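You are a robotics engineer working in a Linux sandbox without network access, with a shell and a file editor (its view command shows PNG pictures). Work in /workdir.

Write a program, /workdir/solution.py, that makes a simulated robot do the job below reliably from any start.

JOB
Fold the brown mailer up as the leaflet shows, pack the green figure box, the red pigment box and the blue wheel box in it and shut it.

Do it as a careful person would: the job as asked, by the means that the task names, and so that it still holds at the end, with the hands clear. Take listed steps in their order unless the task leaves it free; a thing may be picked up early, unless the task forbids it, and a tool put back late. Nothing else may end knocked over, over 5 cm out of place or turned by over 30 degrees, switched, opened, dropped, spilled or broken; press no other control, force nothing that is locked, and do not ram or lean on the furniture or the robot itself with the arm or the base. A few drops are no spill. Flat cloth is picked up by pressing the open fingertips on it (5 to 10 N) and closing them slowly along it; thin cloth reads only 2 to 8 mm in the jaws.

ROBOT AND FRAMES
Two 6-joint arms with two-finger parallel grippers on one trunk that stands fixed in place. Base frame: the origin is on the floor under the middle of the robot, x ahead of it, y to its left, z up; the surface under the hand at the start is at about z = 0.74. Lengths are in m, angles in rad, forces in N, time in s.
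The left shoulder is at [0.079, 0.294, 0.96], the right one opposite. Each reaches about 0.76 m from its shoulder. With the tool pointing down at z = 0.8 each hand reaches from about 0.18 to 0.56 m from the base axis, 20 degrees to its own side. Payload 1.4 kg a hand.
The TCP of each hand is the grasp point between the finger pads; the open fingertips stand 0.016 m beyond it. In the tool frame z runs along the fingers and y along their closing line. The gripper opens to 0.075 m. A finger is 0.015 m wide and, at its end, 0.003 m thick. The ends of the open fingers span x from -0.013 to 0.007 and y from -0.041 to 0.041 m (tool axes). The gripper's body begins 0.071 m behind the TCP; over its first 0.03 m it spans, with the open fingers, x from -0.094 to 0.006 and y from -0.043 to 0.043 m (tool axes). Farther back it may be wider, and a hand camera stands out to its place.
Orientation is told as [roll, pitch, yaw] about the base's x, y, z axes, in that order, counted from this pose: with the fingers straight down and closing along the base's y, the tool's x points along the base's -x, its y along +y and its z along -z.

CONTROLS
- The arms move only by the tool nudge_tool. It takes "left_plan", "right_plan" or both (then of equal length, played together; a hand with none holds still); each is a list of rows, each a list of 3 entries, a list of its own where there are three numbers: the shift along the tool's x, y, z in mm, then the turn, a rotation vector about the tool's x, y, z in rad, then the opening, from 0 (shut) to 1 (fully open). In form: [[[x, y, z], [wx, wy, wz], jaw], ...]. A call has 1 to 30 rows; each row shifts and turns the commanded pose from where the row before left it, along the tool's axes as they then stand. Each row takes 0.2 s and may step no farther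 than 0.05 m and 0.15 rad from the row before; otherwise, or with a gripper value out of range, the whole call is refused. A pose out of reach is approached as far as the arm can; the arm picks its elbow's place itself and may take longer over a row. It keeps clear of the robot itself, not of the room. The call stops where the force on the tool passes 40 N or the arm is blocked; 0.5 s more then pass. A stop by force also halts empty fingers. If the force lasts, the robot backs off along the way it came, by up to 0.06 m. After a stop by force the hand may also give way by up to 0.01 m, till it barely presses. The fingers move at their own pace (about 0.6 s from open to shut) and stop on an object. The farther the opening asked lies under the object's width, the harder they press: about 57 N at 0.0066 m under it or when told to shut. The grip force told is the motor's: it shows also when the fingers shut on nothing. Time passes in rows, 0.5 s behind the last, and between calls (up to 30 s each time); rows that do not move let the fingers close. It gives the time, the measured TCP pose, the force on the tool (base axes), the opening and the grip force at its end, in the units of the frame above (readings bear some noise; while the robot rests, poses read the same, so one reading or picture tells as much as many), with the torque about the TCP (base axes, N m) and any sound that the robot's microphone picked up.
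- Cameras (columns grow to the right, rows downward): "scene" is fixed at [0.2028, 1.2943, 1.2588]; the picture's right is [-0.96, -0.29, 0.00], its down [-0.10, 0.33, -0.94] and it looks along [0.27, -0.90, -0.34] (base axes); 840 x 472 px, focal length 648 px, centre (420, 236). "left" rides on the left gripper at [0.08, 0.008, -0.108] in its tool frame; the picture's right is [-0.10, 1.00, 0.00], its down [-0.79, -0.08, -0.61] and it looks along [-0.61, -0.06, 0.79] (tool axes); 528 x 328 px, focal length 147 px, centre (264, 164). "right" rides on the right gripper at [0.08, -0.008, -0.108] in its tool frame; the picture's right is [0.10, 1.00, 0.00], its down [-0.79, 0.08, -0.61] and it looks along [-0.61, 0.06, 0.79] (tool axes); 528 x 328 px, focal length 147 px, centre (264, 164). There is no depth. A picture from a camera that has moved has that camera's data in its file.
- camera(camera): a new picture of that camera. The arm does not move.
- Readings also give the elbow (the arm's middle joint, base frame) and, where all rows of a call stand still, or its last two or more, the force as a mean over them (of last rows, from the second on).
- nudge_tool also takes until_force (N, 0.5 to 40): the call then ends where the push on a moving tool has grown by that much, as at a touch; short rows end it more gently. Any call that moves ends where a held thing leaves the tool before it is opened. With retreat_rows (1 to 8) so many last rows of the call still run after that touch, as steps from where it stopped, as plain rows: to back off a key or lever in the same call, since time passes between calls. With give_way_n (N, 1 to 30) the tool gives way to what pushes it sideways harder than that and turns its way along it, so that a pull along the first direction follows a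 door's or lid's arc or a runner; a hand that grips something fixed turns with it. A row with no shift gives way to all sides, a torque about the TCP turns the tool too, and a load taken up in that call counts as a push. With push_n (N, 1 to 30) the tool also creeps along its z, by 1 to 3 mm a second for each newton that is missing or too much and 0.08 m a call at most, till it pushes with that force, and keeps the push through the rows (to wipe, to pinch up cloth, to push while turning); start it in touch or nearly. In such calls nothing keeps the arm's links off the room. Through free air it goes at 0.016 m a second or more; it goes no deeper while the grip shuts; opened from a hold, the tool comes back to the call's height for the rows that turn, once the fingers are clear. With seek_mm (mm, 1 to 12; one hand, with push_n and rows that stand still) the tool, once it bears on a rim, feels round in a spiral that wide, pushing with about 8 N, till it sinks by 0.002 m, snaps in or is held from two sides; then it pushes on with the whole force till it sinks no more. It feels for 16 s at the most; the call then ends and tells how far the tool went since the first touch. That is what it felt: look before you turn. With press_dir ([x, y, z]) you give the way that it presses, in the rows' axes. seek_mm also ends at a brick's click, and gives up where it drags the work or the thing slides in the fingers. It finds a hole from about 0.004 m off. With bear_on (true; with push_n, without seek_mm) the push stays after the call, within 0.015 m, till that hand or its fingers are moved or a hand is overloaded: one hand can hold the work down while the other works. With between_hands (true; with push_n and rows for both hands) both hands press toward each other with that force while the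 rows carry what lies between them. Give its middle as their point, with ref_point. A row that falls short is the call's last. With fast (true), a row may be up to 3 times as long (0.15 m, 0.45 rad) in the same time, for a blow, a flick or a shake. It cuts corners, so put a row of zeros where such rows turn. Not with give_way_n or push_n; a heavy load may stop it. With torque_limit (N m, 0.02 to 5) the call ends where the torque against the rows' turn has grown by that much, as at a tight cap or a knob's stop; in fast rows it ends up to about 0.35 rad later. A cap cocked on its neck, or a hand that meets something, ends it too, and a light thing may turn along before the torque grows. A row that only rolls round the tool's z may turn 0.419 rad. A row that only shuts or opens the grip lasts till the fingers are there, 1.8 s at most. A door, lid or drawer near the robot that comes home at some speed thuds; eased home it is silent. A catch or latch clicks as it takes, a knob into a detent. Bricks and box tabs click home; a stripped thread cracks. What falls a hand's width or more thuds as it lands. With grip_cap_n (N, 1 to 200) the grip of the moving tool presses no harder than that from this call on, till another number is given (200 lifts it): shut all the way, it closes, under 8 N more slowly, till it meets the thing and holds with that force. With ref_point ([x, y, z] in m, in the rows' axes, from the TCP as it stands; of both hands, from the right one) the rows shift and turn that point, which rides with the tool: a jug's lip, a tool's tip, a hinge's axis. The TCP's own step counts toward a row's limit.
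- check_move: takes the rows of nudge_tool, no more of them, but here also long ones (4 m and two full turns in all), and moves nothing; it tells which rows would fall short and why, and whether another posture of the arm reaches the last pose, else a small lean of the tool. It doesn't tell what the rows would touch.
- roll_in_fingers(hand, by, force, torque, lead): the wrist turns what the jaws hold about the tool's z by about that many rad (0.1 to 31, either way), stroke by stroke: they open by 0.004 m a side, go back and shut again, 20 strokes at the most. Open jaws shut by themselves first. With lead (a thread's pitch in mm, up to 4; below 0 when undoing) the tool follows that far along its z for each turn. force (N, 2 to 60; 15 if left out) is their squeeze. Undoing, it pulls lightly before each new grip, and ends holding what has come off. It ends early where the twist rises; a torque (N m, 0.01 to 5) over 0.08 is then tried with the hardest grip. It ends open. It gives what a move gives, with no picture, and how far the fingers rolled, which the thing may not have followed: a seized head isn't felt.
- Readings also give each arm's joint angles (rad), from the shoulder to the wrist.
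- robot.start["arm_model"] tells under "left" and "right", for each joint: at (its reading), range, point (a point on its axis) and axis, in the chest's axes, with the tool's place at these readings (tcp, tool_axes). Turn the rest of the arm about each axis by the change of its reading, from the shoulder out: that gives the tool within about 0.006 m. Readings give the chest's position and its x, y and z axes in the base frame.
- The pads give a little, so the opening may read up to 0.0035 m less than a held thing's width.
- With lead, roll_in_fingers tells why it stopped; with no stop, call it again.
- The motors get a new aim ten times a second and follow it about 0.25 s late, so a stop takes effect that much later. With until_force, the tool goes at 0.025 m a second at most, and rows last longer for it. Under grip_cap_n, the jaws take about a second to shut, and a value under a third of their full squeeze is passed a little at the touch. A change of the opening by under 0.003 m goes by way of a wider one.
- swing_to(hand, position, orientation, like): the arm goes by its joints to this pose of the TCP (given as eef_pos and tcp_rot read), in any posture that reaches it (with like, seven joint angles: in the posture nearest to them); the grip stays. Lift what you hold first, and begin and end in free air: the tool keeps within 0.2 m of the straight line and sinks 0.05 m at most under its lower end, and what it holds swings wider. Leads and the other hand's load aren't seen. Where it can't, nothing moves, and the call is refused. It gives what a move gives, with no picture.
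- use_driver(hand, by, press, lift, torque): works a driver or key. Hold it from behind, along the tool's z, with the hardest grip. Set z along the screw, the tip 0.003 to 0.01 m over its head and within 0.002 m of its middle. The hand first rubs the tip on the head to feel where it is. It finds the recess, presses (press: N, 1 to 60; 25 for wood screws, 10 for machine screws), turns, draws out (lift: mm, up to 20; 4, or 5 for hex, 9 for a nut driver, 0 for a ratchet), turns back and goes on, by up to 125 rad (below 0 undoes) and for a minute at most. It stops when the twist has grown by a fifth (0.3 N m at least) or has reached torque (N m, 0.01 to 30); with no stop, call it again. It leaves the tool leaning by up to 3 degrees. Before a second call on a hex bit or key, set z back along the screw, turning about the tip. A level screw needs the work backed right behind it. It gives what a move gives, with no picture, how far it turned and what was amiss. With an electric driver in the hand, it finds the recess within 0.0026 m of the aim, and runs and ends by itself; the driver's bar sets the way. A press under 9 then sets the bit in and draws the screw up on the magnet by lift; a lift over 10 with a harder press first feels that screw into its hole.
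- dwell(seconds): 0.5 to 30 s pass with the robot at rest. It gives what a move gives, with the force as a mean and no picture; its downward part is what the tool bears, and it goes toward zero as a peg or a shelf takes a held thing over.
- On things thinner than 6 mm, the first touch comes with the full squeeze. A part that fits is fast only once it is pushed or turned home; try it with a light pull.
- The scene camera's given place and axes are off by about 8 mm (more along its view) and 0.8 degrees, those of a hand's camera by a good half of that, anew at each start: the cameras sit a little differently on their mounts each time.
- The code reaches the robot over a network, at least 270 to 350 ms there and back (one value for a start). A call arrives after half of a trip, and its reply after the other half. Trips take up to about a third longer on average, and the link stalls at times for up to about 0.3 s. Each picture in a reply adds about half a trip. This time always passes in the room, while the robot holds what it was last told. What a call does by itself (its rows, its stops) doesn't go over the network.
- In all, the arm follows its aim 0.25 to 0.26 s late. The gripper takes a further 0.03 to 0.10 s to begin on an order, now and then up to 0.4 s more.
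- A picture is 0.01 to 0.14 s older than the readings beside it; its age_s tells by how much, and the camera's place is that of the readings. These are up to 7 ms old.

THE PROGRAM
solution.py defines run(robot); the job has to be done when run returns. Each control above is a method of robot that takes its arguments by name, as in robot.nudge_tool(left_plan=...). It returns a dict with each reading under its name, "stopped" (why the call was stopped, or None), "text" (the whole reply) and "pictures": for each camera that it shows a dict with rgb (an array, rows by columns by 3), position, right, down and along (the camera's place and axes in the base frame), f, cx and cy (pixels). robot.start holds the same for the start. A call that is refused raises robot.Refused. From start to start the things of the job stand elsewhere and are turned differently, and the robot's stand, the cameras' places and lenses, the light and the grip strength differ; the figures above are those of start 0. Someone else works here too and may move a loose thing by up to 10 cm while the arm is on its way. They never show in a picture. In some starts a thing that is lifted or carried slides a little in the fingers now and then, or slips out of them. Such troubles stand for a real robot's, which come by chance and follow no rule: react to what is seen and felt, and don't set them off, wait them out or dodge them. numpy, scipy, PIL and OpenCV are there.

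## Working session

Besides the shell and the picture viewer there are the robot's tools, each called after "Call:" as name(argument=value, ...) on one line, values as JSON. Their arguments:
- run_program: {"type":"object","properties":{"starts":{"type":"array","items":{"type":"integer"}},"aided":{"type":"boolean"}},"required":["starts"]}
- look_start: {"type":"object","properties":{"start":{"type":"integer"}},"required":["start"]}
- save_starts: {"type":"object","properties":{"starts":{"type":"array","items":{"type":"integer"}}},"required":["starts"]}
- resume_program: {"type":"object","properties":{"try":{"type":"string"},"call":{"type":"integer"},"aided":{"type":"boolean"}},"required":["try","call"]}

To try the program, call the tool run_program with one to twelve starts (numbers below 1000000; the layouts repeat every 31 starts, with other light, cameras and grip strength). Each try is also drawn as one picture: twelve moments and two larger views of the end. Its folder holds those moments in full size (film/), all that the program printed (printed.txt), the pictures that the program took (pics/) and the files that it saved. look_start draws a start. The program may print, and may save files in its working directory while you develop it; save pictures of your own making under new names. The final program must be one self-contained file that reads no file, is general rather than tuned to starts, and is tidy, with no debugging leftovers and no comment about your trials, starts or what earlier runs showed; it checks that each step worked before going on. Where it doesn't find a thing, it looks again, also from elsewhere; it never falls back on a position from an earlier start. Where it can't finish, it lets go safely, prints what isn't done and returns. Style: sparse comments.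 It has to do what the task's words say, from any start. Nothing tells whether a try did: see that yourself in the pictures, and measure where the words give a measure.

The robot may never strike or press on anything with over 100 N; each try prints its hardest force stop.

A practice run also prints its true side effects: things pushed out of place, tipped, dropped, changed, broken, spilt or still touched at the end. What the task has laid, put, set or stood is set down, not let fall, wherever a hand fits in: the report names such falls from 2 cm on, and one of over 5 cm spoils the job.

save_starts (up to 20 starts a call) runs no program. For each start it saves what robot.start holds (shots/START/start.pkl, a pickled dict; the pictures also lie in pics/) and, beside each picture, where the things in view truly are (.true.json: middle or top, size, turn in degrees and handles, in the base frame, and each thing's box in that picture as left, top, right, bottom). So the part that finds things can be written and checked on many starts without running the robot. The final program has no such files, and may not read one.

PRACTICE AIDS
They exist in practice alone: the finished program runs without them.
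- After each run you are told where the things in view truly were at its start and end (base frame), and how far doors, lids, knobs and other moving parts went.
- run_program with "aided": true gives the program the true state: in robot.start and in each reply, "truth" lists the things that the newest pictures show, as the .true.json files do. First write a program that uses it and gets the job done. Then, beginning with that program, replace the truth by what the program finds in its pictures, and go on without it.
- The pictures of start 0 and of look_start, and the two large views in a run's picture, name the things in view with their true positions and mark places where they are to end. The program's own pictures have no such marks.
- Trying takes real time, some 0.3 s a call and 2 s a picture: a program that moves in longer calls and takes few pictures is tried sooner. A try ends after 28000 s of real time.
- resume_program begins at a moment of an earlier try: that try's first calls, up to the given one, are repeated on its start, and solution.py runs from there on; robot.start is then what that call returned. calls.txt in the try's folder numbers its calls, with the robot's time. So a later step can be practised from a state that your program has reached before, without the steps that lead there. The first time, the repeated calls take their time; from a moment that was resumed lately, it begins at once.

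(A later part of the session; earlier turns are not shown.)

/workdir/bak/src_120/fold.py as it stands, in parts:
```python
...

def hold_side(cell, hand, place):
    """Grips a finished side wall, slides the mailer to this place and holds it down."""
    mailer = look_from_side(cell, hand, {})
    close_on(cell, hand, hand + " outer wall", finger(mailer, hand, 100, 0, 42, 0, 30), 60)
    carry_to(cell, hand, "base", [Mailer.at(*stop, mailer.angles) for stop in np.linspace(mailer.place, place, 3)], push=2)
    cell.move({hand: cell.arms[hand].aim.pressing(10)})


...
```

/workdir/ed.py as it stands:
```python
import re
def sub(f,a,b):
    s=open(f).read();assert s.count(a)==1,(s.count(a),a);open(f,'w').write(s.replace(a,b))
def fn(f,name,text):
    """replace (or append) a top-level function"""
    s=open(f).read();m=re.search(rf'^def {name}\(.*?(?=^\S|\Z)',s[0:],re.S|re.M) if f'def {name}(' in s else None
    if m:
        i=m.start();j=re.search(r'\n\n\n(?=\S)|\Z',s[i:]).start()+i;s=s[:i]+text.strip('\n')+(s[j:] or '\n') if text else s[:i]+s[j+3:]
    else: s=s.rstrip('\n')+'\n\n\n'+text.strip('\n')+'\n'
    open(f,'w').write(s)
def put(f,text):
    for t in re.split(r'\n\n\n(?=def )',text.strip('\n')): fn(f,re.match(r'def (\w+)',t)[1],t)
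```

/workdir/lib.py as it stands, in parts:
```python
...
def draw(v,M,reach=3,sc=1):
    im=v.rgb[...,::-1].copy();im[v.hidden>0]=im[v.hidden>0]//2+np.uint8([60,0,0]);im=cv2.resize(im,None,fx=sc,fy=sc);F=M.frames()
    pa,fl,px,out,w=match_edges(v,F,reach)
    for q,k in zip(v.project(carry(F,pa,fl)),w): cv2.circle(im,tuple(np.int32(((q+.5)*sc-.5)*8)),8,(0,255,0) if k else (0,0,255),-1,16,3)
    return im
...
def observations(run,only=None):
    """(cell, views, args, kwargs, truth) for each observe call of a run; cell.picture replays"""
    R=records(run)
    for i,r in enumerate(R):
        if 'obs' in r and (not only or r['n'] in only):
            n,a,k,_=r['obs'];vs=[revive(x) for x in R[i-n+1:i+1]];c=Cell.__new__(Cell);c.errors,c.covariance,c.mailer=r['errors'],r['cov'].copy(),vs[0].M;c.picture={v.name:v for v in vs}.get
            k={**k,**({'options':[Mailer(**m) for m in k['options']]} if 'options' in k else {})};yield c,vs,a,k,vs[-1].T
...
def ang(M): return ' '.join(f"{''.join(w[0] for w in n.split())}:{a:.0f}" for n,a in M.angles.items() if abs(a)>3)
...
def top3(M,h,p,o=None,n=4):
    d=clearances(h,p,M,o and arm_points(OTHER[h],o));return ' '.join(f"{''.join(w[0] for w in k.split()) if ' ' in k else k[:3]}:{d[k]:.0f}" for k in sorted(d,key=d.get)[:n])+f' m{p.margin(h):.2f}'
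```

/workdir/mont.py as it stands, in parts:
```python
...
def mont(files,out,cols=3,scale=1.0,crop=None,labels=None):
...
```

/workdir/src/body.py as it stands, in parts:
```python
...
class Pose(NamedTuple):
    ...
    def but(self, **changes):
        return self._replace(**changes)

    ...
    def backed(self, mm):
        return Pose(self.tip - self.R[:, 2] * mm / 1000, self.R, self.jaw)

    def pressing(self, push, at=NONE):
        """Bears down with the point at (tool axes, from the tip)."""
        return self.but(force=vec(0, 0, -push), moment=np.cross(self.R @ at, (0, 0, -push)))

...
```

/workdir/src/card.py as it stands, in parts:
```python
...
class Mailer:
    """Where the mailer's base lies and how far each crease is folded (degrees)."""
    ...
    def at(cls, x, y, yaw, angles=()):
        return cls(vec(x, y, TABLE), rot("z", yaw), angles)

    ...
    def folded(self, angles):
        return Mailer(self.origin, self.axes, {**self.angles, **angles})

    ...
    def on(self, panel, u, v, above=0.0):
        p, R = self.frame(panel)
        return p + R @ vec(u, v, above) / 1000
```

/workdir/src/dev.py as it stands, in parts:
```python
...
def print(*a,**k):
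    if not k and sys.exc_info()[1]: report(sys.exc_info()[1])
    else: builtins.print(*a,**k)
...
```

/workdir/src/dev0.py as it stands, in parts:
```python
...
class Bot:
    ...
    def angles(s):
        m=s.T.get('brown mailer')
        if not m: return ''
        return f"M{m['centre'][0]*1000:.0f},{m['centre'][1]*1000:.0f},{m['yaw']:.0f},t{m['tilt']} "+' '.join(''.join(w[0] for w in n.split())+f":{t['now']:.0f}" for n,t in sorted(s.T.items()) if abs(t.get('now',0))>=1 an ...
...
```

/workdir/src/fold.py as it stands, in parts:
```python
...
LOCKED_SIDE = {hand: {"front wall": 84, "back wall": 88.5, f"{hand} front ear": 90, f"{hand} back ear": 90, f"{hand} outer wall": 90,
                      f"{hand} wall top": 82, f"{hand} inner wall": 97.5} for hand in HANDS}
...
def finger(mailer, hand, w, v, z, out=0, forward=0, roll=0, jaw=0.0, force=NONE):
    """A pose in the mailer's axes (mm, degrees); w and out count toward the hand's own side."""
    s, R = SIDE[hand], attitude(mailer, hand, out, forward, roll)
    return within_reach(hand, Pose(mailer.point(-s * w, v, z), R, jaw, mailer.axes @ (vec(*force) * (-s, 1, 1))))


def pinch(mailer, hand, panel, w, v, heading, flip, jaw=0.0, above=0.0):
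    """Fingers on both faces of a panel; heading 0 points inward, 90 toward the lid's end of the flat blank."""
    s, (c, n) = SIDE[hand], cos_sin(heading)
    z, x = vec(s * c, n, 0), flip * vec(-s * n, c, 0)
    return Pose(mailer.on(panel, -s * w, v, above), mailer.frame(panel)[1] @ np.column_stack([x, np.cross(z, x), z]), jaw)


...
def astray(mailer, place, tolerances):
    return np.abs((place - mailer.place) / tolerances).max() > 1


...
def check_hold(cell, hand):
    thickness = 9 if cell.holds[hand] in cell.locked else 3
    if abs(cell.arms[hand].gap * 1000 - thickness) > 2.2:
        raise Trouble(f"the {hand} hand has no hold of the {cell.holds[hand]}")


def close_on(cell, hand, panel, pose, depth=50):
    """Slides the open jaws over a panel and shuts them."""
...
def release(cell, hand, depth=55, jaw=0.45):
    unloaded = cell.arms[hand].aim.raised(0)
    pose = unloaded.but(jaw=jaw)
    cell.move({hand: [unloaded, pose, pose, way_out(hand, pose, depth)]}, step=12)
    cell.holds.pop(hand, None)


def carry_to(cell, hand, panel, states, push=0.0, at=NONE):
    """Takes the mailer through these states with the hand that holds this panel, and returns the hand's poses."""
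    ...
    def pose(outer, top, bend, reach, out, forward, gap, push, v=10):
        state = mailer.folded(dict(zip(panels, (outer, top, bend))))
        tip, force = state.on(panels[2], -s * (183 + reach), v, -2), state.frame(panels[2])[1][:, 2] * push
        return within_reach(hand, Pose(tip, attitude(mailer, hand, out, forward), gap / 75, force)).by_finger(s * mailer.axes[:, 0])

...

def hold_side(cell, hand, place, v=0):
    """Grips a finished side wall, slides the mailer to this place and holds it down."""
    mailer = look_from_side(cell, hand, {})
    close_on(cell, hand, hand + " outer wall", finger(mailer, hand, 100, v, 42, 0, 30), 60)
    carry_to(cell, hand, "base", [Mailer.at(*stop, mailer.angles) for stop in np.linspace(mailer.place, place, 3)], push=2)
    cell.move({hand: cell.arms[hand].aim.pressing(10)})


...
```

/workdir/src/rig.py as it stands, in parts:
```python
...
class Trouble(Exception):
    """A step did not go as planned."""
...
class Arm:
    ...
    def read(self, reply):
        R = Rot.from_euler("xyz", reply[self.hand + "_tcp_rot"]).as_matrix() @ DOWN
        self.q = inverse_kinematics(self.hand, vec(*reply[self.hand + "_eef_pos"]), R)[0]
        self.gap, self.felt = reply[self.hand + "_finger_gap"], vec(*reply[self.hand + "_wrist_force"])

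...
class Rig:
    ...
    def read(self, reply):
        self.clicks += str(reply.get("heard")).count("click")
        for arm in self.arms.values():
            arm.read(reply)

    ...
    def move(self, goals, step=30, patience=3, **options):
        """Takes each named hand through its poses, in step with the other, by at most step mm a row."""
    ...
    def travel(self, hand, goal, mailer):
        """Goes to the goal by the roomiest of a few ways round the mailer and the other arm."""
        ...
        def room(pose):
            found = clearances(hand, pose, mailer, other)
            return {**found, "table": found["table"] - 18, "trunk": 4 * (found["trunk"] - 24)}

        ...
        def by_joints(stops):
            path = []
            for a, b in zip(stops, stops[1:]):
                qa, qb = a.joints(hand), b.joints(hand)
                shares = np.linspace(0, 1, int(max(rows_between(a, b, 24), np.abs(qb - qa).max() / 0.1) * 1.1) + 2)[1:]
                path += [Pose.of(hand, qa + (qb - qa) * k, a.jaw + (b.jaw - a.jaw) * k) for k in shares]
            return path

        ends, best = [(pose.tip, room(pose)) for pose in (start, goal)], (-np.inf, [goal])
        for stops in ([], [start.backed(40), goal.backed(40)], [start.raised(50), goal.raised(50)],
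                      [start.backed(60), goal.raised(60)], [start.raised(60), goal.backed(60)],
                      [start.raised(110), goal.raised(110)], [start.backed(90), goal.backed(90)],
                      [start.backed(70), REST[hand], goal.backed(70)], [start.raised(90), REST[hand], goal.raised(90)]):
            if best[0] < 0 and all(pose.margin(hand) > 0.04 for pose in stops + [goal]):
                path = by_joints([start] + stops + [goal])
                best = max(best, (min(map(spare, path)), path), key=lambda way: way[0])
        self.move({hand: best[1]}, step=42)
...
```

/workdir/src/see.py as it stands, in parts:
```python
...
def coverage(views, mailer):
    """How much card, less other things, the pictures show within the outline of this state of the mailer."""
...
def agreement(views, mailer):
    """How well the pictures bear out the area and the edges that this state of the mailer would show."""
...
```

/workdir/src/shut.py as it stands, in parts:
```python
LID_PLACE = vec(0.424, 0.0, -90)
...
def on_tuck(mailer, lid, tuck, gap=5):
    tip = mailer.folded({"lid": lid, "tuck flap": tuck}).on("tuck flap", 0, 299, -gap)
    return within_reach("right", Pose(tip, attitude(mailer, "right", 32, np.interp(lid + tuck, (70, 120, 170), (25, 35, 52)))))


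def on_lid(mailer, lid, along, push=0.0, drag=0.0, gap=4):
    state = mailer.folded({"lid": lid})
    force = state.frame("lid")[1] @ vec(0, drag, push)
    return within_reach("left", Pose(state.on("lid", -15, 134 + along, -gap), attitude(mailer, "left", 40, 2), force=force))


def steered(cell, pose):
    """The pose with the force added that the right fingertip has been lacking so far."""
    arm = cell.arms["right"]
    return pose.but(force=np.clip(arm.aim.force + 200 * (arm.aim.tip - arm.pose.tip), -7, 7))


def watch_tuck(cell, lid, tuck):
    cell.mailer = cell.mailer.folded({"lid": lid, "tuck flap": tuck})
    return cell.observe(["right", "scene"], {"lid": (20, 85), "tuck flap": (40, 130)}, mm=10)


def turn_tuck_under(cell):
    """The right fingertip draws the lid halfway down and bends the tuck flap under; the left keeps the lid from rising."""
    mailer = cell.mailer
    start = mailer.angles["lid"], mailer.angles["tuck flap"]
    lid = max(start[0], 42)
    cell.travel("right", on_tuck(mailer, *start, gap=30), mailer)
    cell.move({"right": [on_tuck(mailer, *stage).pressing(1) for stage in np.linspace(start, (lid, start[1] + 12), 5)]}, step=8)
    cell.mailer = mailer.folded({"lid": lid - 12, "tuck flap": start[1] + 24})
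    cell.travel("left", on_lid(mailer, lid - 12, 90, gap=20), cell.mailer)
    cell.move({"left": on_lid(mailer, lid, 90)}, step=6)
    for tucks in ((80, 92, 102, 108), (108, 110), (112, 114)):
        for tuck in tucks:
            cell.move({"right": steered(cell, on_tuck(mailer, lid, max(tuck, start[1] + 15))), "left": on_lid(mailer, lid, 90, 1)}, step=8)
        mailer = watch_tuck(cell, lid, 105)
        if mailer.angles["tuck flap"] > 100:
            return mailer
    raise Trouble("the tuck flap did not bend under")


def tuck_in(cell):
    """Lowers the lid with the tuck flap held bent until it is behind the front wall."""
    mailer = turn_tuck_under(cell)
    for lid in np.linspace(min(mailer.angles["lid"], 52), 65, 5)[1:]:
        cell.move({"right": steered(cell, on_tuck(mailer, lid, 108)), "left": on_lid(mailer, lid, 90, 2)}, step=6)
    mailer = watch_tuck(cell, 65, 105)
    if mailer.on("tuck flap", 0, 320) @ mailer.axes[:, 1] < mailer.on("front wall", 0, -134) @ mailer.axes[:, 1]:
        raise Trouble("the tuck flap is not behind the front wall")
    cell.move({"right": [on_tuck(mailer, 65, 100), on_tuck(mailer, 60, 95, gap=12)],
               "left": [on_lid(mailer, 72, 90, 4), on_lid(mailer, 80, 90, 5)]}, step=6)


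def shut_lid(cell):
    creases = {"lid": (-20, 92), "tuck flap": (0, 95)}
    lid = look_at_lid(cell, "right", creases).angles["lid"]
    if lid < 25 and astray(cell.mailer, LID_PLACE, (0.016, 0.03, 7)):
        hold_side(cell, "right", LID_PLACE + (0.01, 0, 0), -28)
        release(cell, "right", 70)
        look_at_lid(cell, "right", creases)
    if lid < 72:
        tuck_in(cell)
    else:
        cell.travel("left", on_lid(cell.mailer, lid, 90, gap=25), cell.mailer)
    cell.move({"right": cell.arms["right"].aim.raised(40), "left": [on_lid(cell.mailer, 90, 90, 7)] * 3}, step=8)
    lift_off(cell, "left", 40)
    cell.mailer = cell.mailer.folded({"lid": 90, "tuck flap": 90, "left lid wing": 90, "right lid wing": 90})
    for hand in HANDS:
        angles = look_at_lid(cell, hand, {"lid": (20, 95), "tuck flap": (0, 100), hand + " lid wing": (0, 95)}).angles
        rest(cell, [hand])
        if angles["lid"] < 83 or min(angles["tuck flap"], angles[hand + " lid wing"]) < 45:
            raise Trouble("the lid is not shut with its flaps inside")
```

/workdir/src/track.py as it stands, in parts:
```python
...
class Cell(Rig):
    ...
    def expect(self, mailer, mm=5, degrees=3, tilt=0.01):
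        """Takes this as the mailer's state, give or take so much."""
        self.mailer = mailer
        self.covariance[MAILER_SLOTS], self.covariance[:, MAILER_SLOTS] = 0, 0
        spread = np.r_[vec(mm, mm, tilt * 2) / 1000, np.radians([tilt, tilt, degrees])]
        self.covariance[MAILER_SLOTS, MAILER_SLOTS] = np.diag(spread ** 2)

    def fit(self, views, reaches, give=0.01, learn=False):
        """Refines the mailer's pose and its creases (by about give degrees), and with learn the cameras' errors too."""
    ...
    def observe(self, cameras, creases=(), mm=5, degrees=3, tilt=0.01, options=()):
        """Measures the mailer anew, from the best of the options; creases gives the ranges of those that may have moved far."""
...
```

```bash
cd /workdir
cp bak/src_122/shut.py src/shut.py; python - <<'E'
from ed import *
put('src/shut.py','''
def turn_tuck_under(cell):
    """The right fingertip draws the lid forward and bends the tuck flap under, bearing down so steeply that the tray stays put."""
    mailer = cell.mailer
    start = mailer.angles["lid"], mailer.angles["tuck flap"]
    cell.travel("right", on_tuck(mailer, *start, gap=30), mailer)
    cell.move({"right": [on_tuck(mailer, *stage).pressing(1) for stage in np.linspace(start, (30, start[1] + 12), 5)]}, step=8)
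    for tucks in (np.linspace(start[1] + 12, 108, 5)[1:], (108, 110), (112, 114)):
        for tuck in tucks:
            cell.move({"right": steered(cell, on_tuck(mailer, 30, tuck))}, step=8)
        mailer = watch_tuck(cell, 30, 105)
        if mailer.angles["tuck flap"] > 98:
            return mailer
    raise Trouble("the tuck flap did not bend under")


def tuck_in(cell):
    """The left fingertip lowers the lid while the right keeps the tuck flap bent until it is behind the front wall."""
    mailer = turn_tuck_under(cell)
    start = min(mailer.angles["lid"], 52)
    cell.travel("left", on_lid(mailer, start, 54, gap=25), mailer)
    cell.move({"left": on_lid(mailer, start, 54, 1, -1)}, step=6)
    for lid in np.linspace(start, 65, 6)[1:]:
        cell.move({"right": steered(cell, on_tuck(mailer, lid, 108)), "left": on_lid(mailer, lid, 54, 4, (lid - 45) / 10)}, step=6)
    mailer = watch_tuck(cell, 65, 105)
    if mailer.on("tuck flap", 0, 320) @ mailer.axes[:, 1] < mailer.on("front wall", 0, -134) @ mailer.axes[:, 1]:
        raise Trouble("the tuck flap is not behind the front wall")
    cell.move({"right": [on_tuck(mailer, 65, 100), on_tuck(mailer, 60, 95, gap=12)],
               "left": [on_lid(mailer, 72, 54, 6, 1), on_lid(mailer, 80, 54, 8)]}, step=6)
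''')
sub('src/shut.py','{"lid": (20, 85), "tuck flap": (40, 130)}','{"lid": (5, 85), "tuck flap": (40, 130)}')
E
./x 'chain(c,9,10,tries=1)' -r 121_start125:9
```

```text
resume 121_start125 540
```

Call:
resume_program(try="121_start125", call=540, aided=true)

```text
start 125: the program ran to its end; ended at 1294 s after 28 calls; force stops 0; side effects: none; picture: runs/124_start125/film.png
truly, at the start (base frame, m): brown mailer middle [0.431, 0.276, 0.741], turned -57.0 degrees; green figure box middle [0.294, -0.232, 0.748], turned 125.0 degrees; brown mailer inside top [0.434, 0.278, 0.743], turned -57.0 degrees; red pigment box middle [0.395, -0.161, 0.748], turned 93.0 degrees; blue wheel box middle [0.492, -0.067, 0.748], turned -57.0 degrees; brown mailer front wall middle [0.348, 0.223, 0.741], turned to 0.0 degrees (shut 90.0, open 0.0); brown mailer left front ear middle [0.281, 0.331, 0.741], turned to -0.0 degrees (shut 90.0, open 0.0); brown mailer right front ear middle [0.418, 0.116, 0.741], turned to -0.0 degrees (shut 90.0, open 0.0); brown mailer left outer wall middle [0.355, 0.394, 0.741], turned to 0.0 degrees (shut 90.0, open 0.0); brown mailer right outer wall middle [0.506, 0.158, 0.741], turned to 0.0 degrees (shut 90.0, open 0.0); brown mailer left wall top middle [0.334, 0.427, 0.741], turned to 0.0 degrees (shut 90.0, open 0.0); brown mailer back wall middle [0.513, 0.329, 0.741], turned to -0.0 degrees (shut 90.0, open 0.0); brown mailer right wall top middle [0.527, 0.124, 0.741], turned to 0.0 degrees (shut 90.0, open 0.0); brown mailer left inner wall middle [0.313, 0.46, 0.741], turned to 0.0 degrees (shut 90.0, open 0.0); brown mailer left back ear middle [0.444, 0.435, 0.741], turned to 0.0 degrees (shut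 90.0, open 0.0); brown mailer right back ear middle [0.581, 0.22, 0.741], turned to 0.0 degrees (shut 90.0, open 0.0)
truly, at the end (base frame, m): brown mailer middle [0.452, -0.006, 0.741], turned -90.0 degrees; green figure box middle [0.444, -0.012, 0.751], turned -91.0 degrees; brown mailer inside top [0.456, -0.005, 0.743], turned -90.0 degrees; red pigment box middle [0.442, -0.016, 0.767], turned 89.0 degrees; blue wheel box middle [0.443, -0.017, 0.783], turned 88.0 degrees; brown mailer right lid wing middle [0.465, -0.099, 0.856], turned to 87.3 degrees (shut 90.0, open 0.0); brown mailer right wall top middle [0.453, -0.106, 0.815], turned to 89.0 degrees (shut 90.0, open 0.0); brown mailer tuck flap middle [0.429, -0.006, 0.922], turned to 61.0 degrees (shut 90.0, open 0.0); brown mailer right front ear middle [0.415, -0.106, 0.779], turned to 89.5 degrees (shut 90.0, open 0.0); brown mailer right outer wall middle [0.453, -0.109, 0.778], turned to 89.6 degrees (shut 90.0, open 0.0); brown mailer right inner wall middle [0.453, -0.102, 0.779], turned to 90.4 degrees (shut 90.0, open 0.0); brown mailer left lid wing middle [0.464, 0.088, 0.856], turned to 87.6 degrees (shut 90.0, open 0.0); brown mailer right back ear middle [0.488, -0.105, 0.778], turned to 89.5 degrees (shut 90.0, open 0.0); brown mailer left wall top middle [0.452, 0.095, 0.815], turned to 87.4 degrees (shut 90.0, open 0.0); brown mailer lid middle [0.489, -0.005, 0.868], turned to 29.0 degrees (shut 90.0, open 0.0); brown mailer left front ear middle [0.414, 0.094, 0.779], turned to 89.5 degrees (shut 90.0, open 0.0)
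truly, parts that move: brown mailer front wall turns from 90 (shut) to 0 (open) degrees: 0 at the start, 0 to 84.2 on the way, 84.2 at the end; brown mailer left front ear turns from 90 (shut) to 0 (open) degrees: -0 at the start, -0 to 89.5 on the way, 89.5 at the end; brown mailer right front ear turns from 90 (shut) to 0 (open) degrees: -0 at the start, -0 to 89.5 on the way, 89.5 at the end; brown mailer left outer wall turns from 90 (shut) to 0 (open) degrees: 0 at the start, 0 to 89.6 on the way, 89.6 at the end; brown mailer right outer wall turns from 90 (shut) to 0 (open) degrees: 0 at the start, 0 to 89.6 on the way, 89.6 at the end; brown mailer left wall top turns from 90 (shut) to 0 (open) degrees: 0 at the start, 0 to 87.5 on the way, 87.4 at the end; brown mailer back wall turns from 90 (shut) to 0 (open) degrees: -0 at the start, -0 to 87.8 on the way, 87.8 at the end; brown mailer right wall top turns from 90 (shut) to 0 (open) degrees: 0 at the start, 0 to 89.1 on the way, 89 at the end
```

```bash
cd /workdir && ./lq 70
```

```text
# runs/124_start125
start fw:84 lfe:90 rfe:90 low:90 row:90 lwt:88 bw:84 rwt:89 liw:92 lbe:90 rbe:90 llw:88 l:4 riw:90 rlw:87 tf:49 M:430,-4,-92,0
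 est-true -5.6,5.2,0.7 l-6 s0.73
turn_tuck_un R-2,-34,188 e-2,5,4 F-1,1,1 l:28 tf:66
turn_tuck_un R-2,-42,175 e-2,-3,-0 F-1,2,2 l:33 tf:71
turn_tuck_un R-0,-39,166 e-0,-2,-0 F0,-1,2 tf:80
turn_tuck_un R-0,-35,155 e-0,-2,-3 F-0,-2,2 tf:90
turn_tuck_un R-0,-28,150 e-0,-0,-1 F1,-1,3 l:30 tf:100
 est-true -5.5,2.9,0.6 l-5 s0.65
tuck_in L-2,53,125 e-2,8,-0 F1,4,0 
tuck_in L-3,46,118 e-3,8,-4 F-0,4,2 R-1,-40,138 e-1,-7,-7 F-1,-2,0 bw:87 l:36
tuck_in L-1,44,118 e-1,12,0 F0,6,3 R-0,-40,133 e-0,1,2 F-1,-3,2 tf:102
tuck_in L-1,36,115 e-1,10,1 F1,4,3 R-1,-49,115 e-1,-1,-1 F-1,-2,1 l:46
tuck_in L-0,27,112 e-0,6,4 F-0,4,3 R-0,-55,98 e-0,-2,-3 F0,-2,1 l:55
tuck_in L2,18,108 e2,0,6 F0,3,4 R0,-58,81 e0,-2,-3 F-0,-2,0 l:64
 est-true -8.4,1.5,1.7 tf-62 s0.57
TROUBLE 560 the tuck flap is not behind the front wall tuck_in
## t 430,-4,-92 fw:84 bw:88 l:64 tf:103 lfe:90 lbe:90 llw:89 low:90 lwt:87 liw:92 rfe:90 rbe:90 rlw:89 row:90 rwt:89 riw:90
release L-40,18,147 e-1,-1,-1 F0,1,-1 l:61 tf:88 M:449,-4,-91,0
 TXT right hand out of reach, approached as far as the arm can: row 9 (row 9: the arm would meet the robot's body; short by 0.01 m and 0.0 rad)
 TXT right hand out of reach, approached as far as the arm can: row 1 (row 1: the arm would meet the robot's body; short by 0.013 m and 0.0 rad)
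 TXT right hand out of reach, approached as far as the arm can: row 1 (row 1: the arm would meet the robot's body; short by 0.012 m and 0.0 rad)
 TXT right hand out of reach, approached as far as the arm can: row 1 (row 1: the arm would meet the robot's body; short by 0.012 m and 0.0 rad)
release L-302,-61,238 e0,0,0 F-0,1,1 R14,-91,112 e0,0,0 F0,1,-1 l:36 tf:61
release L-302,-61,238 e0,0,0 F-0,1,1 R14,-91,112 e0,0,0 F0,1,-1 
release L-302,-61,238 e0,0,0 F-0,1,1 R14,-91,112 e0,0,0 F0,1,-1 
release R14,-91,112 e0,0,0 F0,1,-1 
let_go R219,-65,237 e1,-4,-3 F-0,-1,-1 l:29 M:452,-6,-90,0
## 9 452,-6,-90 l:29 tf:61
## FAILED
== end 568 t1293.7
```

```bash
cd /workdir && cat > t1.py <<'E'
exec(open('/workdir/lib.py').read())
for c,vs,a,k,T in observations('124_',[560]):
    c.locked=vs[-1].r['locked'];M0=c.mailer
    c.expect(M0,10);c.fit(vs,(20,12,8,5),give=3);print(ang(c.mailer));M1=c.mailer
    print([(t,round(agreement(vs[:1],M1.folded({'tuck flap':t})),1),round(agreement(vs[1:],M1.folded({'tuck flap':t})),1)) for t in range(40,130,6)])
    print([(t,round(coverage(vs[:1],M1.folded({'tuck flap':t}))),round(coverage(vs[1:],M1.folded({'tuck flap':t})))) for t in range(40,130,6)])
    print(c.fit(vs,(5,3,3),give=5),agreement(vs,c.mailer),ang(c.mailer));M1=c.mailer
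    c.mailer=M0;M=c.observe(['right','scene'],*a,**k);print(agreement(vs,M),ang(M))
    mont([draw(vs[0],M1,sc=2)[50:450,200:900],draw(vs[1],M1,sc=2)[200:600,700:1400],draw(vs[0],M,sc=2)[50:450,200:900],draw(vs[1],M,sc=2)[200:600,700:1400]],'v/a.png',2)
E
python t1.py; sed -n 140,185p src/see.py
```

```text
fw:84 bw:88 l:63 tf:106 lfe:90 lbe:90 llw:88 low:90 lwt:82 liw:98 rfe:90 rbe:90 rlw:88 row:90 rwt:82 riw:97
[(40, np.float64(138.5), np.float64(126.7)), (46, np.float64(139.2), np.float64(126.1)), (52, np.float64(134.7), np.float64(126.1)), (58, np.float64(135.0), np.float64(125.7)), (64, np.float64(134.2), np.float64(123.5)), (70, np.float64(133.6), np.float64(122.7)), (76, np.float64(134.3), np.float64(121.5)), (82, np.float64(134.2), np.float64(123.2)), (88, np.float64(134.1), np.float64(126.8)), (94, np.float64(139.1), np.float64(124.1)), (100, np.float64(140.4), np.float64(117.2)), (106, np.float64(142.5), np.float64(117.8)), (112, np.float64(144.0), np.float64(117.7)), (118, np.float64(142.3), np.float64(117.9)), (124, np.float64(141.7), np.float64(117.4))]
[(40, 92, 34), (46, 93, 34), (52, 92, 34), (58, 92, 34), (64, 91, 33), (70, 91, 33), (76, 91, 33), (82, 92, 33), (88, 92, 34), (94, 93, 34), (100, 94, 34), (106, 94, 34), (112, 94, 34), (118, 94, 34), (124, 94, 34)]
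0.621900826446281 262.51571109854734 fw:84 bw:88 l:63 tf:107 lfe:90 lbe:90 llw:87 low:90 lwt:82 liw:98 rfe:90 rbe:90 rlw:88 row:90 rwt:82 riw:97
266.5072037002159 fw:84 bw:88 l:63 tf:41 lfe:90 lbe:90 llw:86 low:90 lwt:82 liw:98 rfe:90 rbe:90 rlw:88 row:90 rwt:82 riw:97
    steps = np.arange(-reach - 3, reach + 3.1, 0.5)
    line = pixels[:, None] + out[:, None] * steps[:, None]
    colour = np.mean([view.sample(view.log, line + (out[:, ::-1] * (k, -k))[:, None]) for k in (-1.5, 0, 1.5)], axis=0)
    card = cardness(colour)
    face = np.minimum(card + 0.8 * darkness(colour), 1)
    change = np.exp(colour[:, 8:-4] / 2) - np.exp(colour[:, 4:-8] / 2)
    strength = np.linalg.norm(change, axis=2) + 3 * np.linalg.norm(change - change.mean(2, keepdims=True), axis=2)
    inside, outside = (face[:, :-12] + face[:, 2:-10]) / 2, (card[:, 12:] + card[:, 10:-2]) / 2
    free = view.sample(view.hidden, line, 1) == 0
    score = strength / (strength + 0.15) * inside * (1 - 0.8 * outside * alone[:, None])
    return steps[6:-6], score * free[:, 12:] * free[:, :-12]


def match_edges(view, frames, reach):
    """Pairs model edge samples with edges in the picture: panel, flat point, pixel, normal, weight."""
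    panels, flat, pixels, out, alone = visible_edges(view, frames)
    if reach > 8:
        panels, flat, pixels, out, alone = (a[alone] for a in (panels, flat, pixels, out, alone))
    if not len(panels):
        return panels, flat, pixels, out, np.zeros(0)
    steps, score = edge_profiles(view, pixels, out, alone, reach)
    best = np.argmax(score * np.exp(-0.25 * (steps / reach) ** 2), axis=1)
    weight = score[np.arange(len(best)), best]
    return panels, flat, pixels + out * steps[best, None], out, weight * (weight > 0.25) * np.where(alone, 1, 0.5)


def coverage(views, mailer):
    """How much card, less other things, the pictures show within the outline of this state of the mailer."""
    shapes, total = [p + panel[3] @ R[:, :2].T / 1000 for panel, p, R in zip(PANELS.values(), *mailer.frames())], 0.0
    for view in views:
        mask = np.zeros(view.evidence.shape, np.uint8)
        for shape in shapes:
            cv2.fillConvexPoly(mask, np.int32(np.clip(view.project(shape), -3000, 3000) * 4), 1, shift=3)
        total += view.evidence[mask > 0].sum() * (90 * np.linalg.norm(view.p - (0.45, 0.03, 0.8)) / view.f) ** 2
    return total


def agreement(views, mailer):
    """How well the pictures bear out the area and the edges that this state of the mailer would show."""
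    frames, total = mailer.frames(), coverage(views, mailer)
    for view in views:
        _, _, pixels, out, alone = visible_edges(view, frames)
        if len(pixels):
            total += (edge_profiles(view, pixels, out, alone, 2)[1].max(1) - np.where(alone, 0.4, 0.25)).sum()
    return total
```

View /workdir/v/a.png

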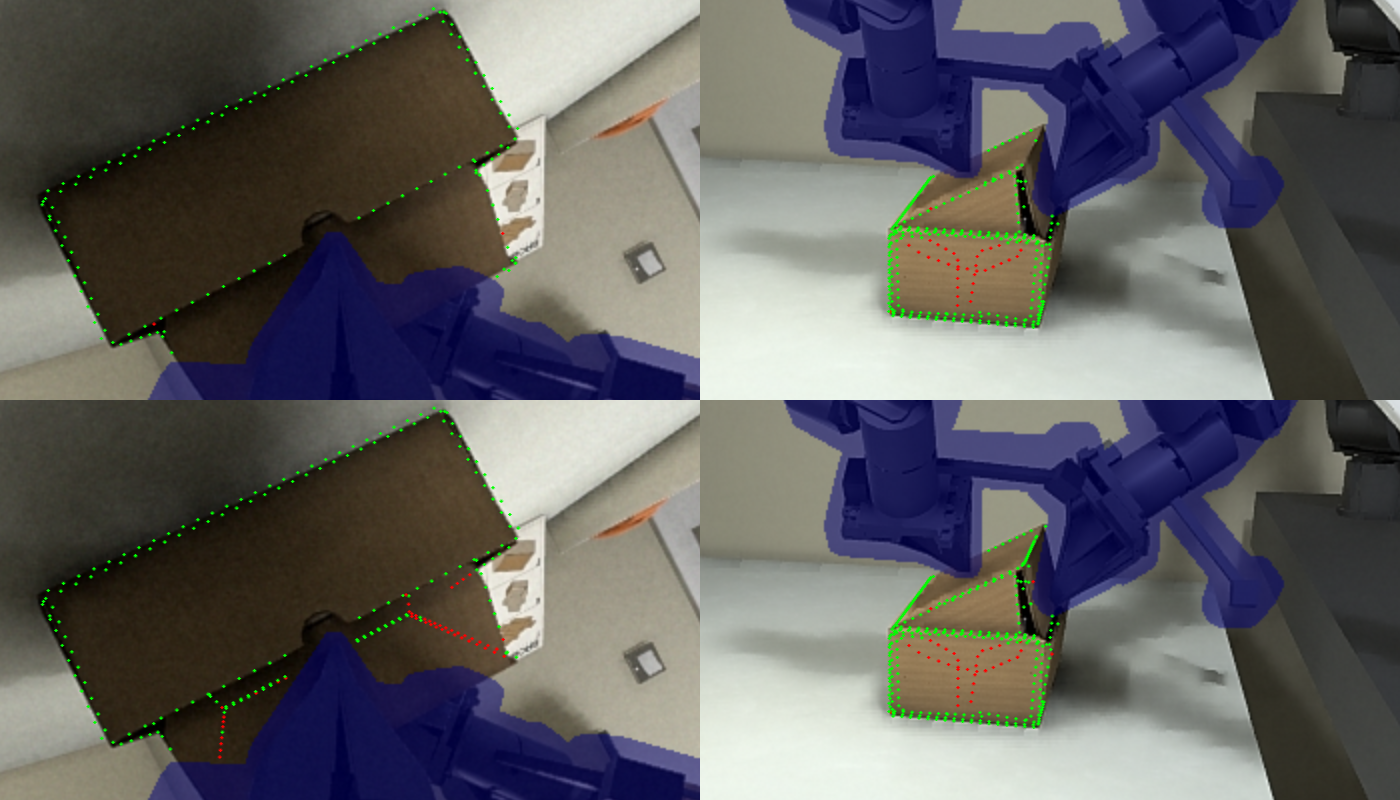

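```bash
cd /workdir && python - <<'E'
from ed import *
put('src/shut.py','''
def watch_tuck(cell, lid, creases):
    cell.mailer = cell.mailer.folded({"lid": lid, "tuck flap": 105})
    return cell.observe(["right", "scene"], {"lid": (5, 85), **creases}, mm=10)


def turn_tuck_under(cell):
    """The right fingertip draws the lid forward and bends the tuck flap under, bearing down so steeply that the tray stays put."""
    mailer = cell.mailer
    start = mailer.angles["lid"], mailer.angles["tuck flap"]
    lid = max(start[0] + 5, 31)
    cell.travel("right", on_tuck(mailer, *start, gap=30), mailer)
    cell.move({"right": [on_tuck(mailer, *stage).pressing(1) for stage in np.linspace(start, (lid, start[1] + 12), 5)]}, step=8)
    for tucks in (np.linspace(start[1] + 12, 110, 5)[1:], (112, 114), (116, 118)):
        for tuck in tucks:
            cell.move({"right": steered(cell, on_tuck(mailer, 31, tuck))}, step=8)
        mailer = watch_tuck(cell, 30, {"tuck flap": (60, 130)})
        if mailer.angles["tuck flap"] > 97:
            return mailer
    raise Trouble("the tuck flap did not bend under")


def tuck_in(cell):
    """The left fingertip lowers the lid while the right keeps the tuck flap bent until it is behind the front wall."""
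    mailer = turn_tuck_under(cell)
    cell.travel("left", on_lid(mailer, mailer.angles["lid"], 54, gap=25), mailer)
    cell.move({"left": on_lid(mailer, mailer.angles["lid"], 54, 1, -1)}, step=6)
    for push in (4, 5, 6):
        for lid in np.arange(65, min(mailer.angles["lid"], 60) + 3, -7)[::-1]:
            cell.move({"right": steered(cell, on_tuck(mailer, lid, 108)), "left": on_lid(mailer, lid, 54, push, (lid - 45) / 10)}, step=6)
        mailer = watch_tuck(cell, 65, {})
        behind_wall = (cell.arms["right"].pose.tip - mailer.on("front wall", 0, -134)) @ mailer.axes[:, 1]
        if mailer.angles["lid"] > 54 and behind_wall > -0.002:
            return cell.move({"right": [on_tuck(mailer, 65, 102), on_tuck(mailer, 60, 95, gap=12)],
                              "left": [on_lid(mailer, 72, 54, 6, 1), on_lid(mailer, 80, 54, 8)]}, step=6)
    raise Trouble("the tuck flap is not behind the front wall")
''')
E
cat > t1.py <<'E'
exec(open('/workdir/lib.py').read())
M=Mailer.at(*(LID_PLACE),{**LOCKED_SIDE['left'],**LOCKED_SIDE['right'],'left lid wing':88,'right lid wing':88})
for l,t in ((5,50),(12,75),(28,62)):
  for dx in (-.07,0):
    N=Mailer.at(*(LID_PLACE+(dx,0,0)),M.angles).folded({'lid':l,'tuck flap':t})
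    for nm,p in dict(side45=finger(N,'right',100,-45,50,0,50),front=pinch(N,'right','front wall',55,-118,62,1),front2=pinch(N,'right','front wall',55,-118,45,1)).items():
        print(l,t,dx,nm,top3(N,'right',p,n=5),'|',top3(N,'right',p.but(jaw=.6).backed(40),n=3))
E
python t1.py; ./x 'chain(c,9,10,tries=1)' -r 121_start125:9
```

```text
5 50 -0.07 side45 tru:-9 riw:0 rfe:0 fw:0 row:1 m0.41 | tru:-40 fw:7 rwt:19 m0.40
5 50 -0.07 front fw:0 tf:20 rwt:22 riw:23 rfe:27 m0.69 | riw:24 rwt:24 rlw:27 m0.70
5 50 -0.07 front2 fw:0 riw:12 rwt:12 row:16 rfe:16 m0.48 | riw:12 rwt:12 rfe:17 m0.47
5 50 0 side45 riw:0 rfe:0 fw:0 row:1 rwt:1 m0.57 | fw:7 rwt:19 row:22 m0.51
5 50 0 front fw:0 tf:13 rwt:22 riw:23 rfe:27 m0.94 | riw:24 rwt:24 rlw:27 m0.94
5 50 0 front2 fw:0 riw:12 rwt:12 row:16 rfe:16 m0.76 | riw:12 rwt:12 rfe:17 m0.75
12 75 -0.07 side45 tru:-9 riw:0 rfe:0 fw:0 row:1 m0.41 | tru:-40 fw:7 rwt:19 m0.40
12 75 -0.07 front fw:0 tf:14 rlw:18 rwt:22 riw:23 m0.69 | tf:12 rlw:17 riw:24 m0.70
12 75 -0.07 front2 fw:0 riw:12 rwt:12 tf:14 row:16 m0.48 | riw:12 rwt:12 tf:13 m0.47
12 75 0 side45 riw:0 rfe:0 fw:0 row:1 rwt:1 m0.57 | fw:7 rwt:19 row:22 m0.51
12 75 0 front fw:0 tf:14 rlw:18 rwt:22 riw:23 m0.94 | tf:12 rlw:17 riw:24 m0.94
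12 75 0 front2 fw:0 riw:12 rwt:12 tf:14 row:16 m0.76 | riw:12 rwt:12 tf:13 m0.75
28 62 -0.07 side45 tru:-9 riw:0 rfe:0 fw:0 row:1 m0.41 | tru:-40 fw:7 tf:12 m0.40
28 62 -0.07 front tf:-7 fw:0 rlw:1 rwt:22 riw:23 m0.69 | tf:1 rlw:7 riw:24 m0.70
28 62 -0.07 front2 fw:0 tf:0 rlw:3 riw:12 rwt:12 m0.48 | tf:1 rlw:9 riw:12 m0.47
28 62 0 side45 riw:0 rfe:0 fw:0 row:1 rwt:1 m0.57 | fw:7 tf:12 rwt:19 m0.51
28 62 0 front tf:-7 fw:0 rlw:1 rwt:22 riw:23 m0.94 | tf:1 rlw:7 riw:24 m0.94
28 62 0 front2 fw:0 tf:0 rlw:3 riw:12 rwt:12 m0.76 | tf:1 rlw:9 riw:12 m0.75
resume 121_start125 540
```

Call:
resume_program(try="121_start125", call=540, aided=true)

```text
start 125: the program ran to its end; ended at 1303 s after 32 calls; force stops 0; side effects: none; picture: runs/125_start125/film.png
truly, at the start (base frame, m): brown mailer middle [0.431, 0.276, 0.741], turned -57.0 degrees; green figure box middle [0.294, -0.232, 0.748], turned 125.0 degrees; brown mailer inside top [0.434, 0.278, 0.743], turned -57.0 degrees; red pigment box middle [0.395, -0.161, 0.748], turned 93.0 degrees; blue wheel box middle [0.492, -0.067, 0.748], turned -57.0 degrees; brown mailer front wall middle [0.348, 0.223, 0.741], turned to 0.0 degrees (shut 90.0, open 0.0); brown mailer left front ear middle [0.281, 0.331, 0.741], turned to -0.0 degrees (shut 90.0, open 0.0); brown mailer right front ear middle [0.418, 0.116, 0.741], turned to -0.0 degrees (shut 90.0, open 0.0); brown mailer left outer wall middle [0.355, 0.394, 0.741], turned to 0.0 degrees (shut 90.0, open 0.0); brown mailer right outer wall middle [0.506, 0.158, 0.741], turned to 0.0 degrees (shut 90.0, open 0.0); brown mailer left wall top middle [0.334, 0.427, 0.741], turned to 0.0 degrees (shut 90.0, open 0.0); brown mailer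 back wall middle [0.513, 0.329, 0.741], turned to -0.0 degrees (shut 90.0, open 0.0); brown mailer right wall top middle [0.527, 0.124, 0.741], turned to 0.0 degrees (shut 90.0, open 0.0); brown mailer left inner wall middle [0.313, 0.46, 0.741], turned to 0.0 degrees (shut 90.0, open 0.0); brown mailer left back ear middle [0.444, 0.435, 0.741], turned to 0.0 degrees (shut 90.0, open 0.0); brown mailer right back ear middle [0.581, 0.22, 0.741], turned to 0.0 degrees (shut 90.0, open 0.0)
truly, at the end (base frame, m): brown mailer right wall top middle [0.426, -0.104, 0.815], turned to 89.0 degrees (shut 90.0, open 0.0); brown mailer right front ear middle [0.388, -0.103, 0.779], turned to 89.6 degrees (shut 90.0, open 0.0); brown mailer right outer wall middle [0.426, -0.108, 0.778], turned to 89.6 degrees (shut 90.0, open 0.0); brown mailer right inner wall middle [0.426, -0.1, 0.779], turned to 90.4 degrees (shut 90.0, open 0.0); brown mailer left wall top middle [0.431, 0.096, 0.815], turned to 87.3 degrees (shut 90.0, open 0.0); brown mailer lid middle [0.429, -0.004, 0.812], turned to 91.2 degrees (shut 90.0, open 0.0); brown mailer left front ear middle [0.394, 0.097, 0.779], turned to 89.5 degrees (shut 90.0, open 0.0); brown mailer left outer wall middle [0.431, 0.099, 0.778], turned to 89.6 degrees (shut 90.0, open 0.0); brown mailer left lid wing middle [0.432, 0.088, 0.785], turned to 89.2 degrees (shut 90.0, open 0.0); brown mailer left inner wall middle [0.431, 0.092, 0.779], turned to 92.1 degrees (shut 90.0, open 0.0); brown mailer front wall middle [0.363, -0.002, 0.778], turned to 84.2 degrees (shut 90.0, open 0.0); brown mailer tuck flap middle [0.369, -0.002, 0.777], turned to 88.4 degrees (shut 90.0, open 0.0)
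truly, parts that move: brown mailer front wall turns from 90 (shut) to 0 (open) degrees: 0 at the start, 0 to 84.2 on the way, 84.2 at the end; brown mailer left front ear turns from 90 (shut) to 0 (open) degrees: -0 at the start, -0 to 89.5 on the way, 89.5 at the end; brown mailer right front ear turns from 90 (shut) to 0 (open) degrees: -0 at the start, -0 to 89.6 on the way, 89.6 at the end; brown mailer left outer wall turns from 90 (shut) to 0 (open) degrees: 0 at the start, 0 to 89.6 on the way, 89.6 at the end; brown mailer right outer wall turns from 90 (shut) to 0 (open) degrees: 0 at the start, 0 to 89.6 on the way, 89.6 at the end; brown mailer left wall top turns from 90 (shut) to 0 (open) degrees: 0 at the start, 0 to 87.5 on the way, 87.3 at the end; brown mailer back wall turns from 90 (shut) to 0 (open) degrees: -0 at the start, -0 to 91.1 on the way, 91 at the end; brown mailer right wall top turns from 90 (shut) to 0 (open) degrees: 0 at the start, 0 to 89.1 on the way, 89 at the end
```

```bash
cd /workdir && ./lq 70
```

```text
# runs/125_start125
start fw:84 lfe:90 rfe:90 low:90 row:90 lwt:88 bw:84 rwt:89 liw:92 lbe:90 rbe:90 llw:88 l:4 riw:90 rlw:87 tf:49 M:430,-4,-92,0
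 est-true -5.6,5.2,0.7 l-6 s0.73
turn_tuck_un R-2,-35,187 e-2,5,4 F-1,1,1 l:29 tf:66
turn_tuck_un R-2,-43,172 e-2,-3,-0 F-1,2,2 l:34 tf:72
turn_tuck_un R-1,-41,164 e-1,-3,1 F1,-1,2 tf:79
turn_tuck_un R-0,-36,152 e-0,-2,-3 F-1,-1,3 tf:92
turn_tuck_un R0,-27,148 e0,1,0 F1,-1,4 l:31 tf:101
 est-true -5.1,2.5,0.6 l-5 s0.66
tuck_in L-1,52,125 e-1,7,-0 F1,4,0 
tuck_in L-3,47,118 e-3,5,-5 F0,5,2 R-1,-39,141 e-1,-10,-10 F-1,-3,-0 bw:88
tuck_in L-2,48,119 e-2,12,-1 F1,7,1 R-1,-33,142 e-1,4,3 F0,-3,1 tf:104
tuck_in L-1,40,117 e-1,10,0 F1,6,2 R-1,-43,128 e-1,1,2 F-1,-2,1 l:37
tuck_in L-0,31,113 e-0,6,1 F-0,3,3 R-1,-53,109 e-1,-3,-3 F-2,-1,2 l:47
tuck_in L0,25,111 e0,4,4 F1,4,3 R-1,-56,96 e-1,-2,-3 F-2,-3,1 bw:90 l:53 tf:107
tuck_in L2,17,107 e2,-0,5 F1,3,3 R1,-57,81 e1,-2,-3 F-2,-2,-0 l:62
 est-true -8.3,1.2,0.9 s0.58
tuck_in L-4,5,78 e-4,-6,-11 F1,1,6 R-0,-67,104 e-0,2,2 F1,-0,-1 l:91 rlw:89 tf:88 M:428,-4,-92,0
shut_lid L-4,5,76 e-4,-5,-3 F-2,-1,11 R0,-67,144 e0,2,1 F-0,-0,0 
lift_off L-1,9,118 e-1,-1,-2 F0,-0,-0 
 est-true -10.3,6.9,0.5 llw-14 s0.71
 est-true -11.7,3.4,0.8 llw-13 rlw-12 s0.70
## 9 428,-4,-92 fw:84 bw:91 l:91 tf:88 lfe:90 lbe:90 llw:89 low:90 lwt:87 liw:92 rfe:90 rbe:90 rlw:89 row:90 rwt:89 riw:90
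== 10 572 t1303.2
== end 572 t1303.2
```

```bash
cd /workdir && python - <<'E'
from ed import *
sub('src/shut.py','''    if lid < 25 and astray(cell.mailer, LID_PLACE, (0.016, 0.03, 7)):
        hold_side(cell, "right", LID_PLACE + (0.01, 0, 0), -28)
        release(cell, "right", 70)
''','''    if lid < 22 and astray(cell.mailer, LID_PLACE + (0.01, 0, 0), (0.028, 0.035, 8)):
        close_on(cell, "right", "front wall", pinch(cell.mailer, "right", "front wall", 55, -116, 58, 1), 40)
        carry_to(cell, "right", "base", [Mailer.at(*LID_PLACE, cell.mailer.angles)], push=1)
        release(cell, "right", 40)
''')
sub('src/fold.py','def hold_side(cell, hand, place, v=0):','def hold_side(cell, hand, place):')
sub('src/fold.py','finger(mailer, hand, 100, v, 42, 0, 30), 60)','finger(mailer, hand, 100, 0, 42, 0, 30), 60)')
sub('src/fold.py','9 if cell.holds[hand] in cell.locked else 3','9 if cell.holds[hand].endswith("outer wall") else 3')
sub('src/rig.py','''        ends, best = [(pose''','''        if room(goal)["room"] < -10:
            raise Trouble(f"the {hand} arm would meet the room's wall")
        ends, best = [(pose''')
E
./x 'let_go(c);take_stock(c);chain(c,9,10,tries=1)' -r 121_start125:take_stock
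```

```text
resume 121_start125 568
```

Call:
resume_program(try="121_start125", call=568, aided=true)

```text
start 125: the program ran to its end; ended at 1412 s after 57 calls; force stops 0; side effects: none; picture: runs/126_start125/film.png
truly, at the start (base frame, m): brown mailer middle [0.431, 0.276, 0.741], turned -57.0 degrees; green figure box middle [0.294, -0.232, 0.748], turned 125.0 degrees; brown mailer inside top [0.434, 0.278, 0.743], turned -57.0 degrees; red pigment box middle [0.395, -0.161, 0.748], turned 93.0 degrees; blue wheel box middle [0.492, -0.067, 0.748], turned -57.0 degrees; brown mailer front wall middle [0.348, 0.223, 0.741], turned to 0.0 degrees (shut 90.0, open 0.0); brown mailer left front ear middle [0.281, 0.331, 0.741], turned to -0.0 degrees (shut 90.0, open 0.0); brown mailer right front ear middle [0.418, 0.116, 0.741], turned to -0.0 degrees (shut 90.0, open 0.0); brown mailer left outer wall middle [0.355, 0.394, 0.741], turned to 0.0 degrees (shut 90.0, open 0.0); brown mailer right outer wall middle [0.506, 0.158, 0.741], turned to 0.0 degrees (shut 90.0, open 0.0); brown mailer left wall top middle [0.334, 0.427, 0.741], turned to 0.0 degrees (shut 90.0, open 0.0); brown mailer back wall middle [0.513, 0.329, 0.741], turned to -0.0 degrees (shut 90.0, open 0.0); brown mailer right wall top middle [0.527, 0.124, 0.741], turned to 0.0 degrees (shut 90.0, open 0.0); brown mailer left inner wall middle [0.313, 0.46, 0.741], turned to 0.0 degrees (shut 90.0, open 0.0); brown mailer left back ear middle [0.444, 0.435, 0.741], turned to 0.0 degrees (shut 90.0, open 0.0); brown mailer right back ear middle [0.581, 0.22, 0.741], turned to 0.0 degrees (shut 90.0, open 0.0)
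truly, at the end (base frame, m): brown mailer right wall top middle [0.423, -0.102, 0.815], turned to 89.0 degrees (shut 90.0, open 0.0); brown mailer right front ear middle [0.386, -0.102, 0.779], turned to 89.6 degrees (shut 90.0, open 0.0); brown mailer right outer wall middle [0.423, -0.105, 0.778], turned to 89.6 degrees (shut 90.0, open 0.0); brown mailer right inner wall middle [0.423, -0.098, 0.779], turned to 90.5 degrees (shut 90.0, open 0.0); brown mailer left wall top middle [0.422, 0.099, 0.815], turned to 87.2 degrees (shut 90.0, open 0.0); brown mailer left front ear middle [0.385, 0.098, 0.779], turned to 89.5 degrees (shut 90.0, open 0.0); brown mailer lid middle [0.423, -0.002, 0.812], turned to 91.2 degrees (shut 90.0, open 0.0); brown mailer left outer wall middle [0.422, 0.102, 0.778], turned to 89.6 degrees (shut 90.0, open 0.0); brown mailer left lid wing middle [0.424, 0.091, 0.785], turned to 89.2 degrees (shut 90.0, open 0.0); brown mailer left inner wall middle [0.422, 0.095, 0.779], turned to 92.2 degrees (shut 90.0, open 0.0); brown mailer front wall middle [0.357, -0.002, 0.778], turned to 84.2 degrees (shut 90.0, open 0.0); brown mailer tuck flap middle [0.364, -0.002, 0.777], turned to 88.4 degrees (shut 90.0, open 0.0)
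truly, parts that move: brown mailer front wall turns from 90 (shut) to 0 (open) degrees: 0 at the start, 0 to 84.3 on the way, 84.2 at the end; brown mailer left front ear turns from 90 (shut) to 0 (open) degrees: -0 at the start, -0 to 89.5 on the way, 89.5 at the end; brown mailer right front ear turns from 90 (shut) to 0 (open) degrees: -0 at the start, -0 to 89.6 on the way, 89.6 at the end; brown mailer left outer wall turns from 90 (shut) to 0 (open) degrees: 0 at the start, 0 to 89.6 on the way, 89.6 at the end; brown mailer right outer wall turns from 90 (shut) to 0 (open) degrees: 0 at the start, 0 to 89.6 on the way, 89.6 at the end; brown mailer left wall top turns from 90 (shut) to 0 (open) degrees: 0 at the start, 0 to 87.2 on the way, 87.2 at the end; brown mailer back wall turns from 90 (shut) to 0 (open) degrees: -0 at the start, -0 to 91.1 on the way, 91 at the end; brown mailer right wall top turns from 90 (shut) to 0 (open) degrees: 0 at the start, 0 to 89 on the way, 89 at the end
```

```bash
cd /workdir && ./lq 70 | tail -n +8
```

```text
 est-true -9.0,4.0,0.2 s0.72
 est-true -8.7,4.6,0.4 s0.72
 est-true -7.8,5.4,0.9 s0.66
close_on R56,-66,55 e1,1,-1 F0,-0,1 g2.4
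carry_to R52,-46,55 e0,-4,-1 F1,-3,2 g2.4 M:425,-2,-90,0
release R76,-70,90 e0,1,0 F-0,0,-0 g34 
 est-true -10.4,6.4,0.4 s0.75
turn_tuck_un R2,-36,164 e2,3,1 F-0,1,1 l:26 tf:84
turn_tuck_un R-1,-37,160 e-1,-1,1 F0,1,-0 tf:87
turn_tuck_un R-0,-35,155 e-0,-1,0 F-0,0,2 tf:92
turn_tuck_un R-0,-33,149 e-0,-1,-2 F0,-0,1 tf:99
turn_tuck_un R0,-29,147 e0,-0,-1 F0,-0,2 tf:105
 est-true -8.0,4.6,0.6 s0.66
tuck_in L-2,47,122 e-2,5,-2 F1,2,0 
tuck_in L-2,40,118 e-2,4,-2 F0,3,2 R-1,-43,133 e-1,-6,-5 F-1,-1,1 l:35 tf:102
tuck_in L-0,38,118 e-0,8,1 F-0,5,2 R-0,-42,128 e-0,2,2 F1,-3,1 tf:106
tuck_in L-0,31,114 e-0,6,2 F0,2,2 R-1,-50,113 e-1,-0,0 F0,-2,1 l:45
tuck_in L1,24,110 e1,3,3 F-0,4,3 R-1,-56,96 e-1,-2,-3 F0,-1,1 l:54
tuck_in L2,15,106 e2,-2,4 F1,3,5 R0,-58,81 e0,-2,-3 F0,-2,0 l:63
 est-true -8.7,1.4,0.4 s0.61
tuck_in L-3,4,78 e-3,-7,-11 F-0,0,6 R-1,-67,105 e-1,2,3 F-1,-0,-1 l:91 rlw:89 tf:88 M:423,-2,-90,0
shut_lid L-4,5,76 e-4,-5,-3 F-2,1,13 R0,-68,144 e0,1,2 F-0,-1,0 
lift_off L-1,10,118 e-1,-0,-2 F0,-0,-1 
 est-true -11.3,6.9,0.4 llw-14 s0.72
 est-true -11.7,3.7,0.4 tf-8 llw-14 rlw-13 s0.74
## 9 423,-2,-90 fw:84 bw:91 l:91 tf:88 lfe:90 lbe:90 llw:89 low:90 lwt:87 liw:92 rfe:90 rbe:90 rlw:89 row:90 rwt:89 riw:90
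== 10 625 t1412.1
== end 625 t1412.1
```

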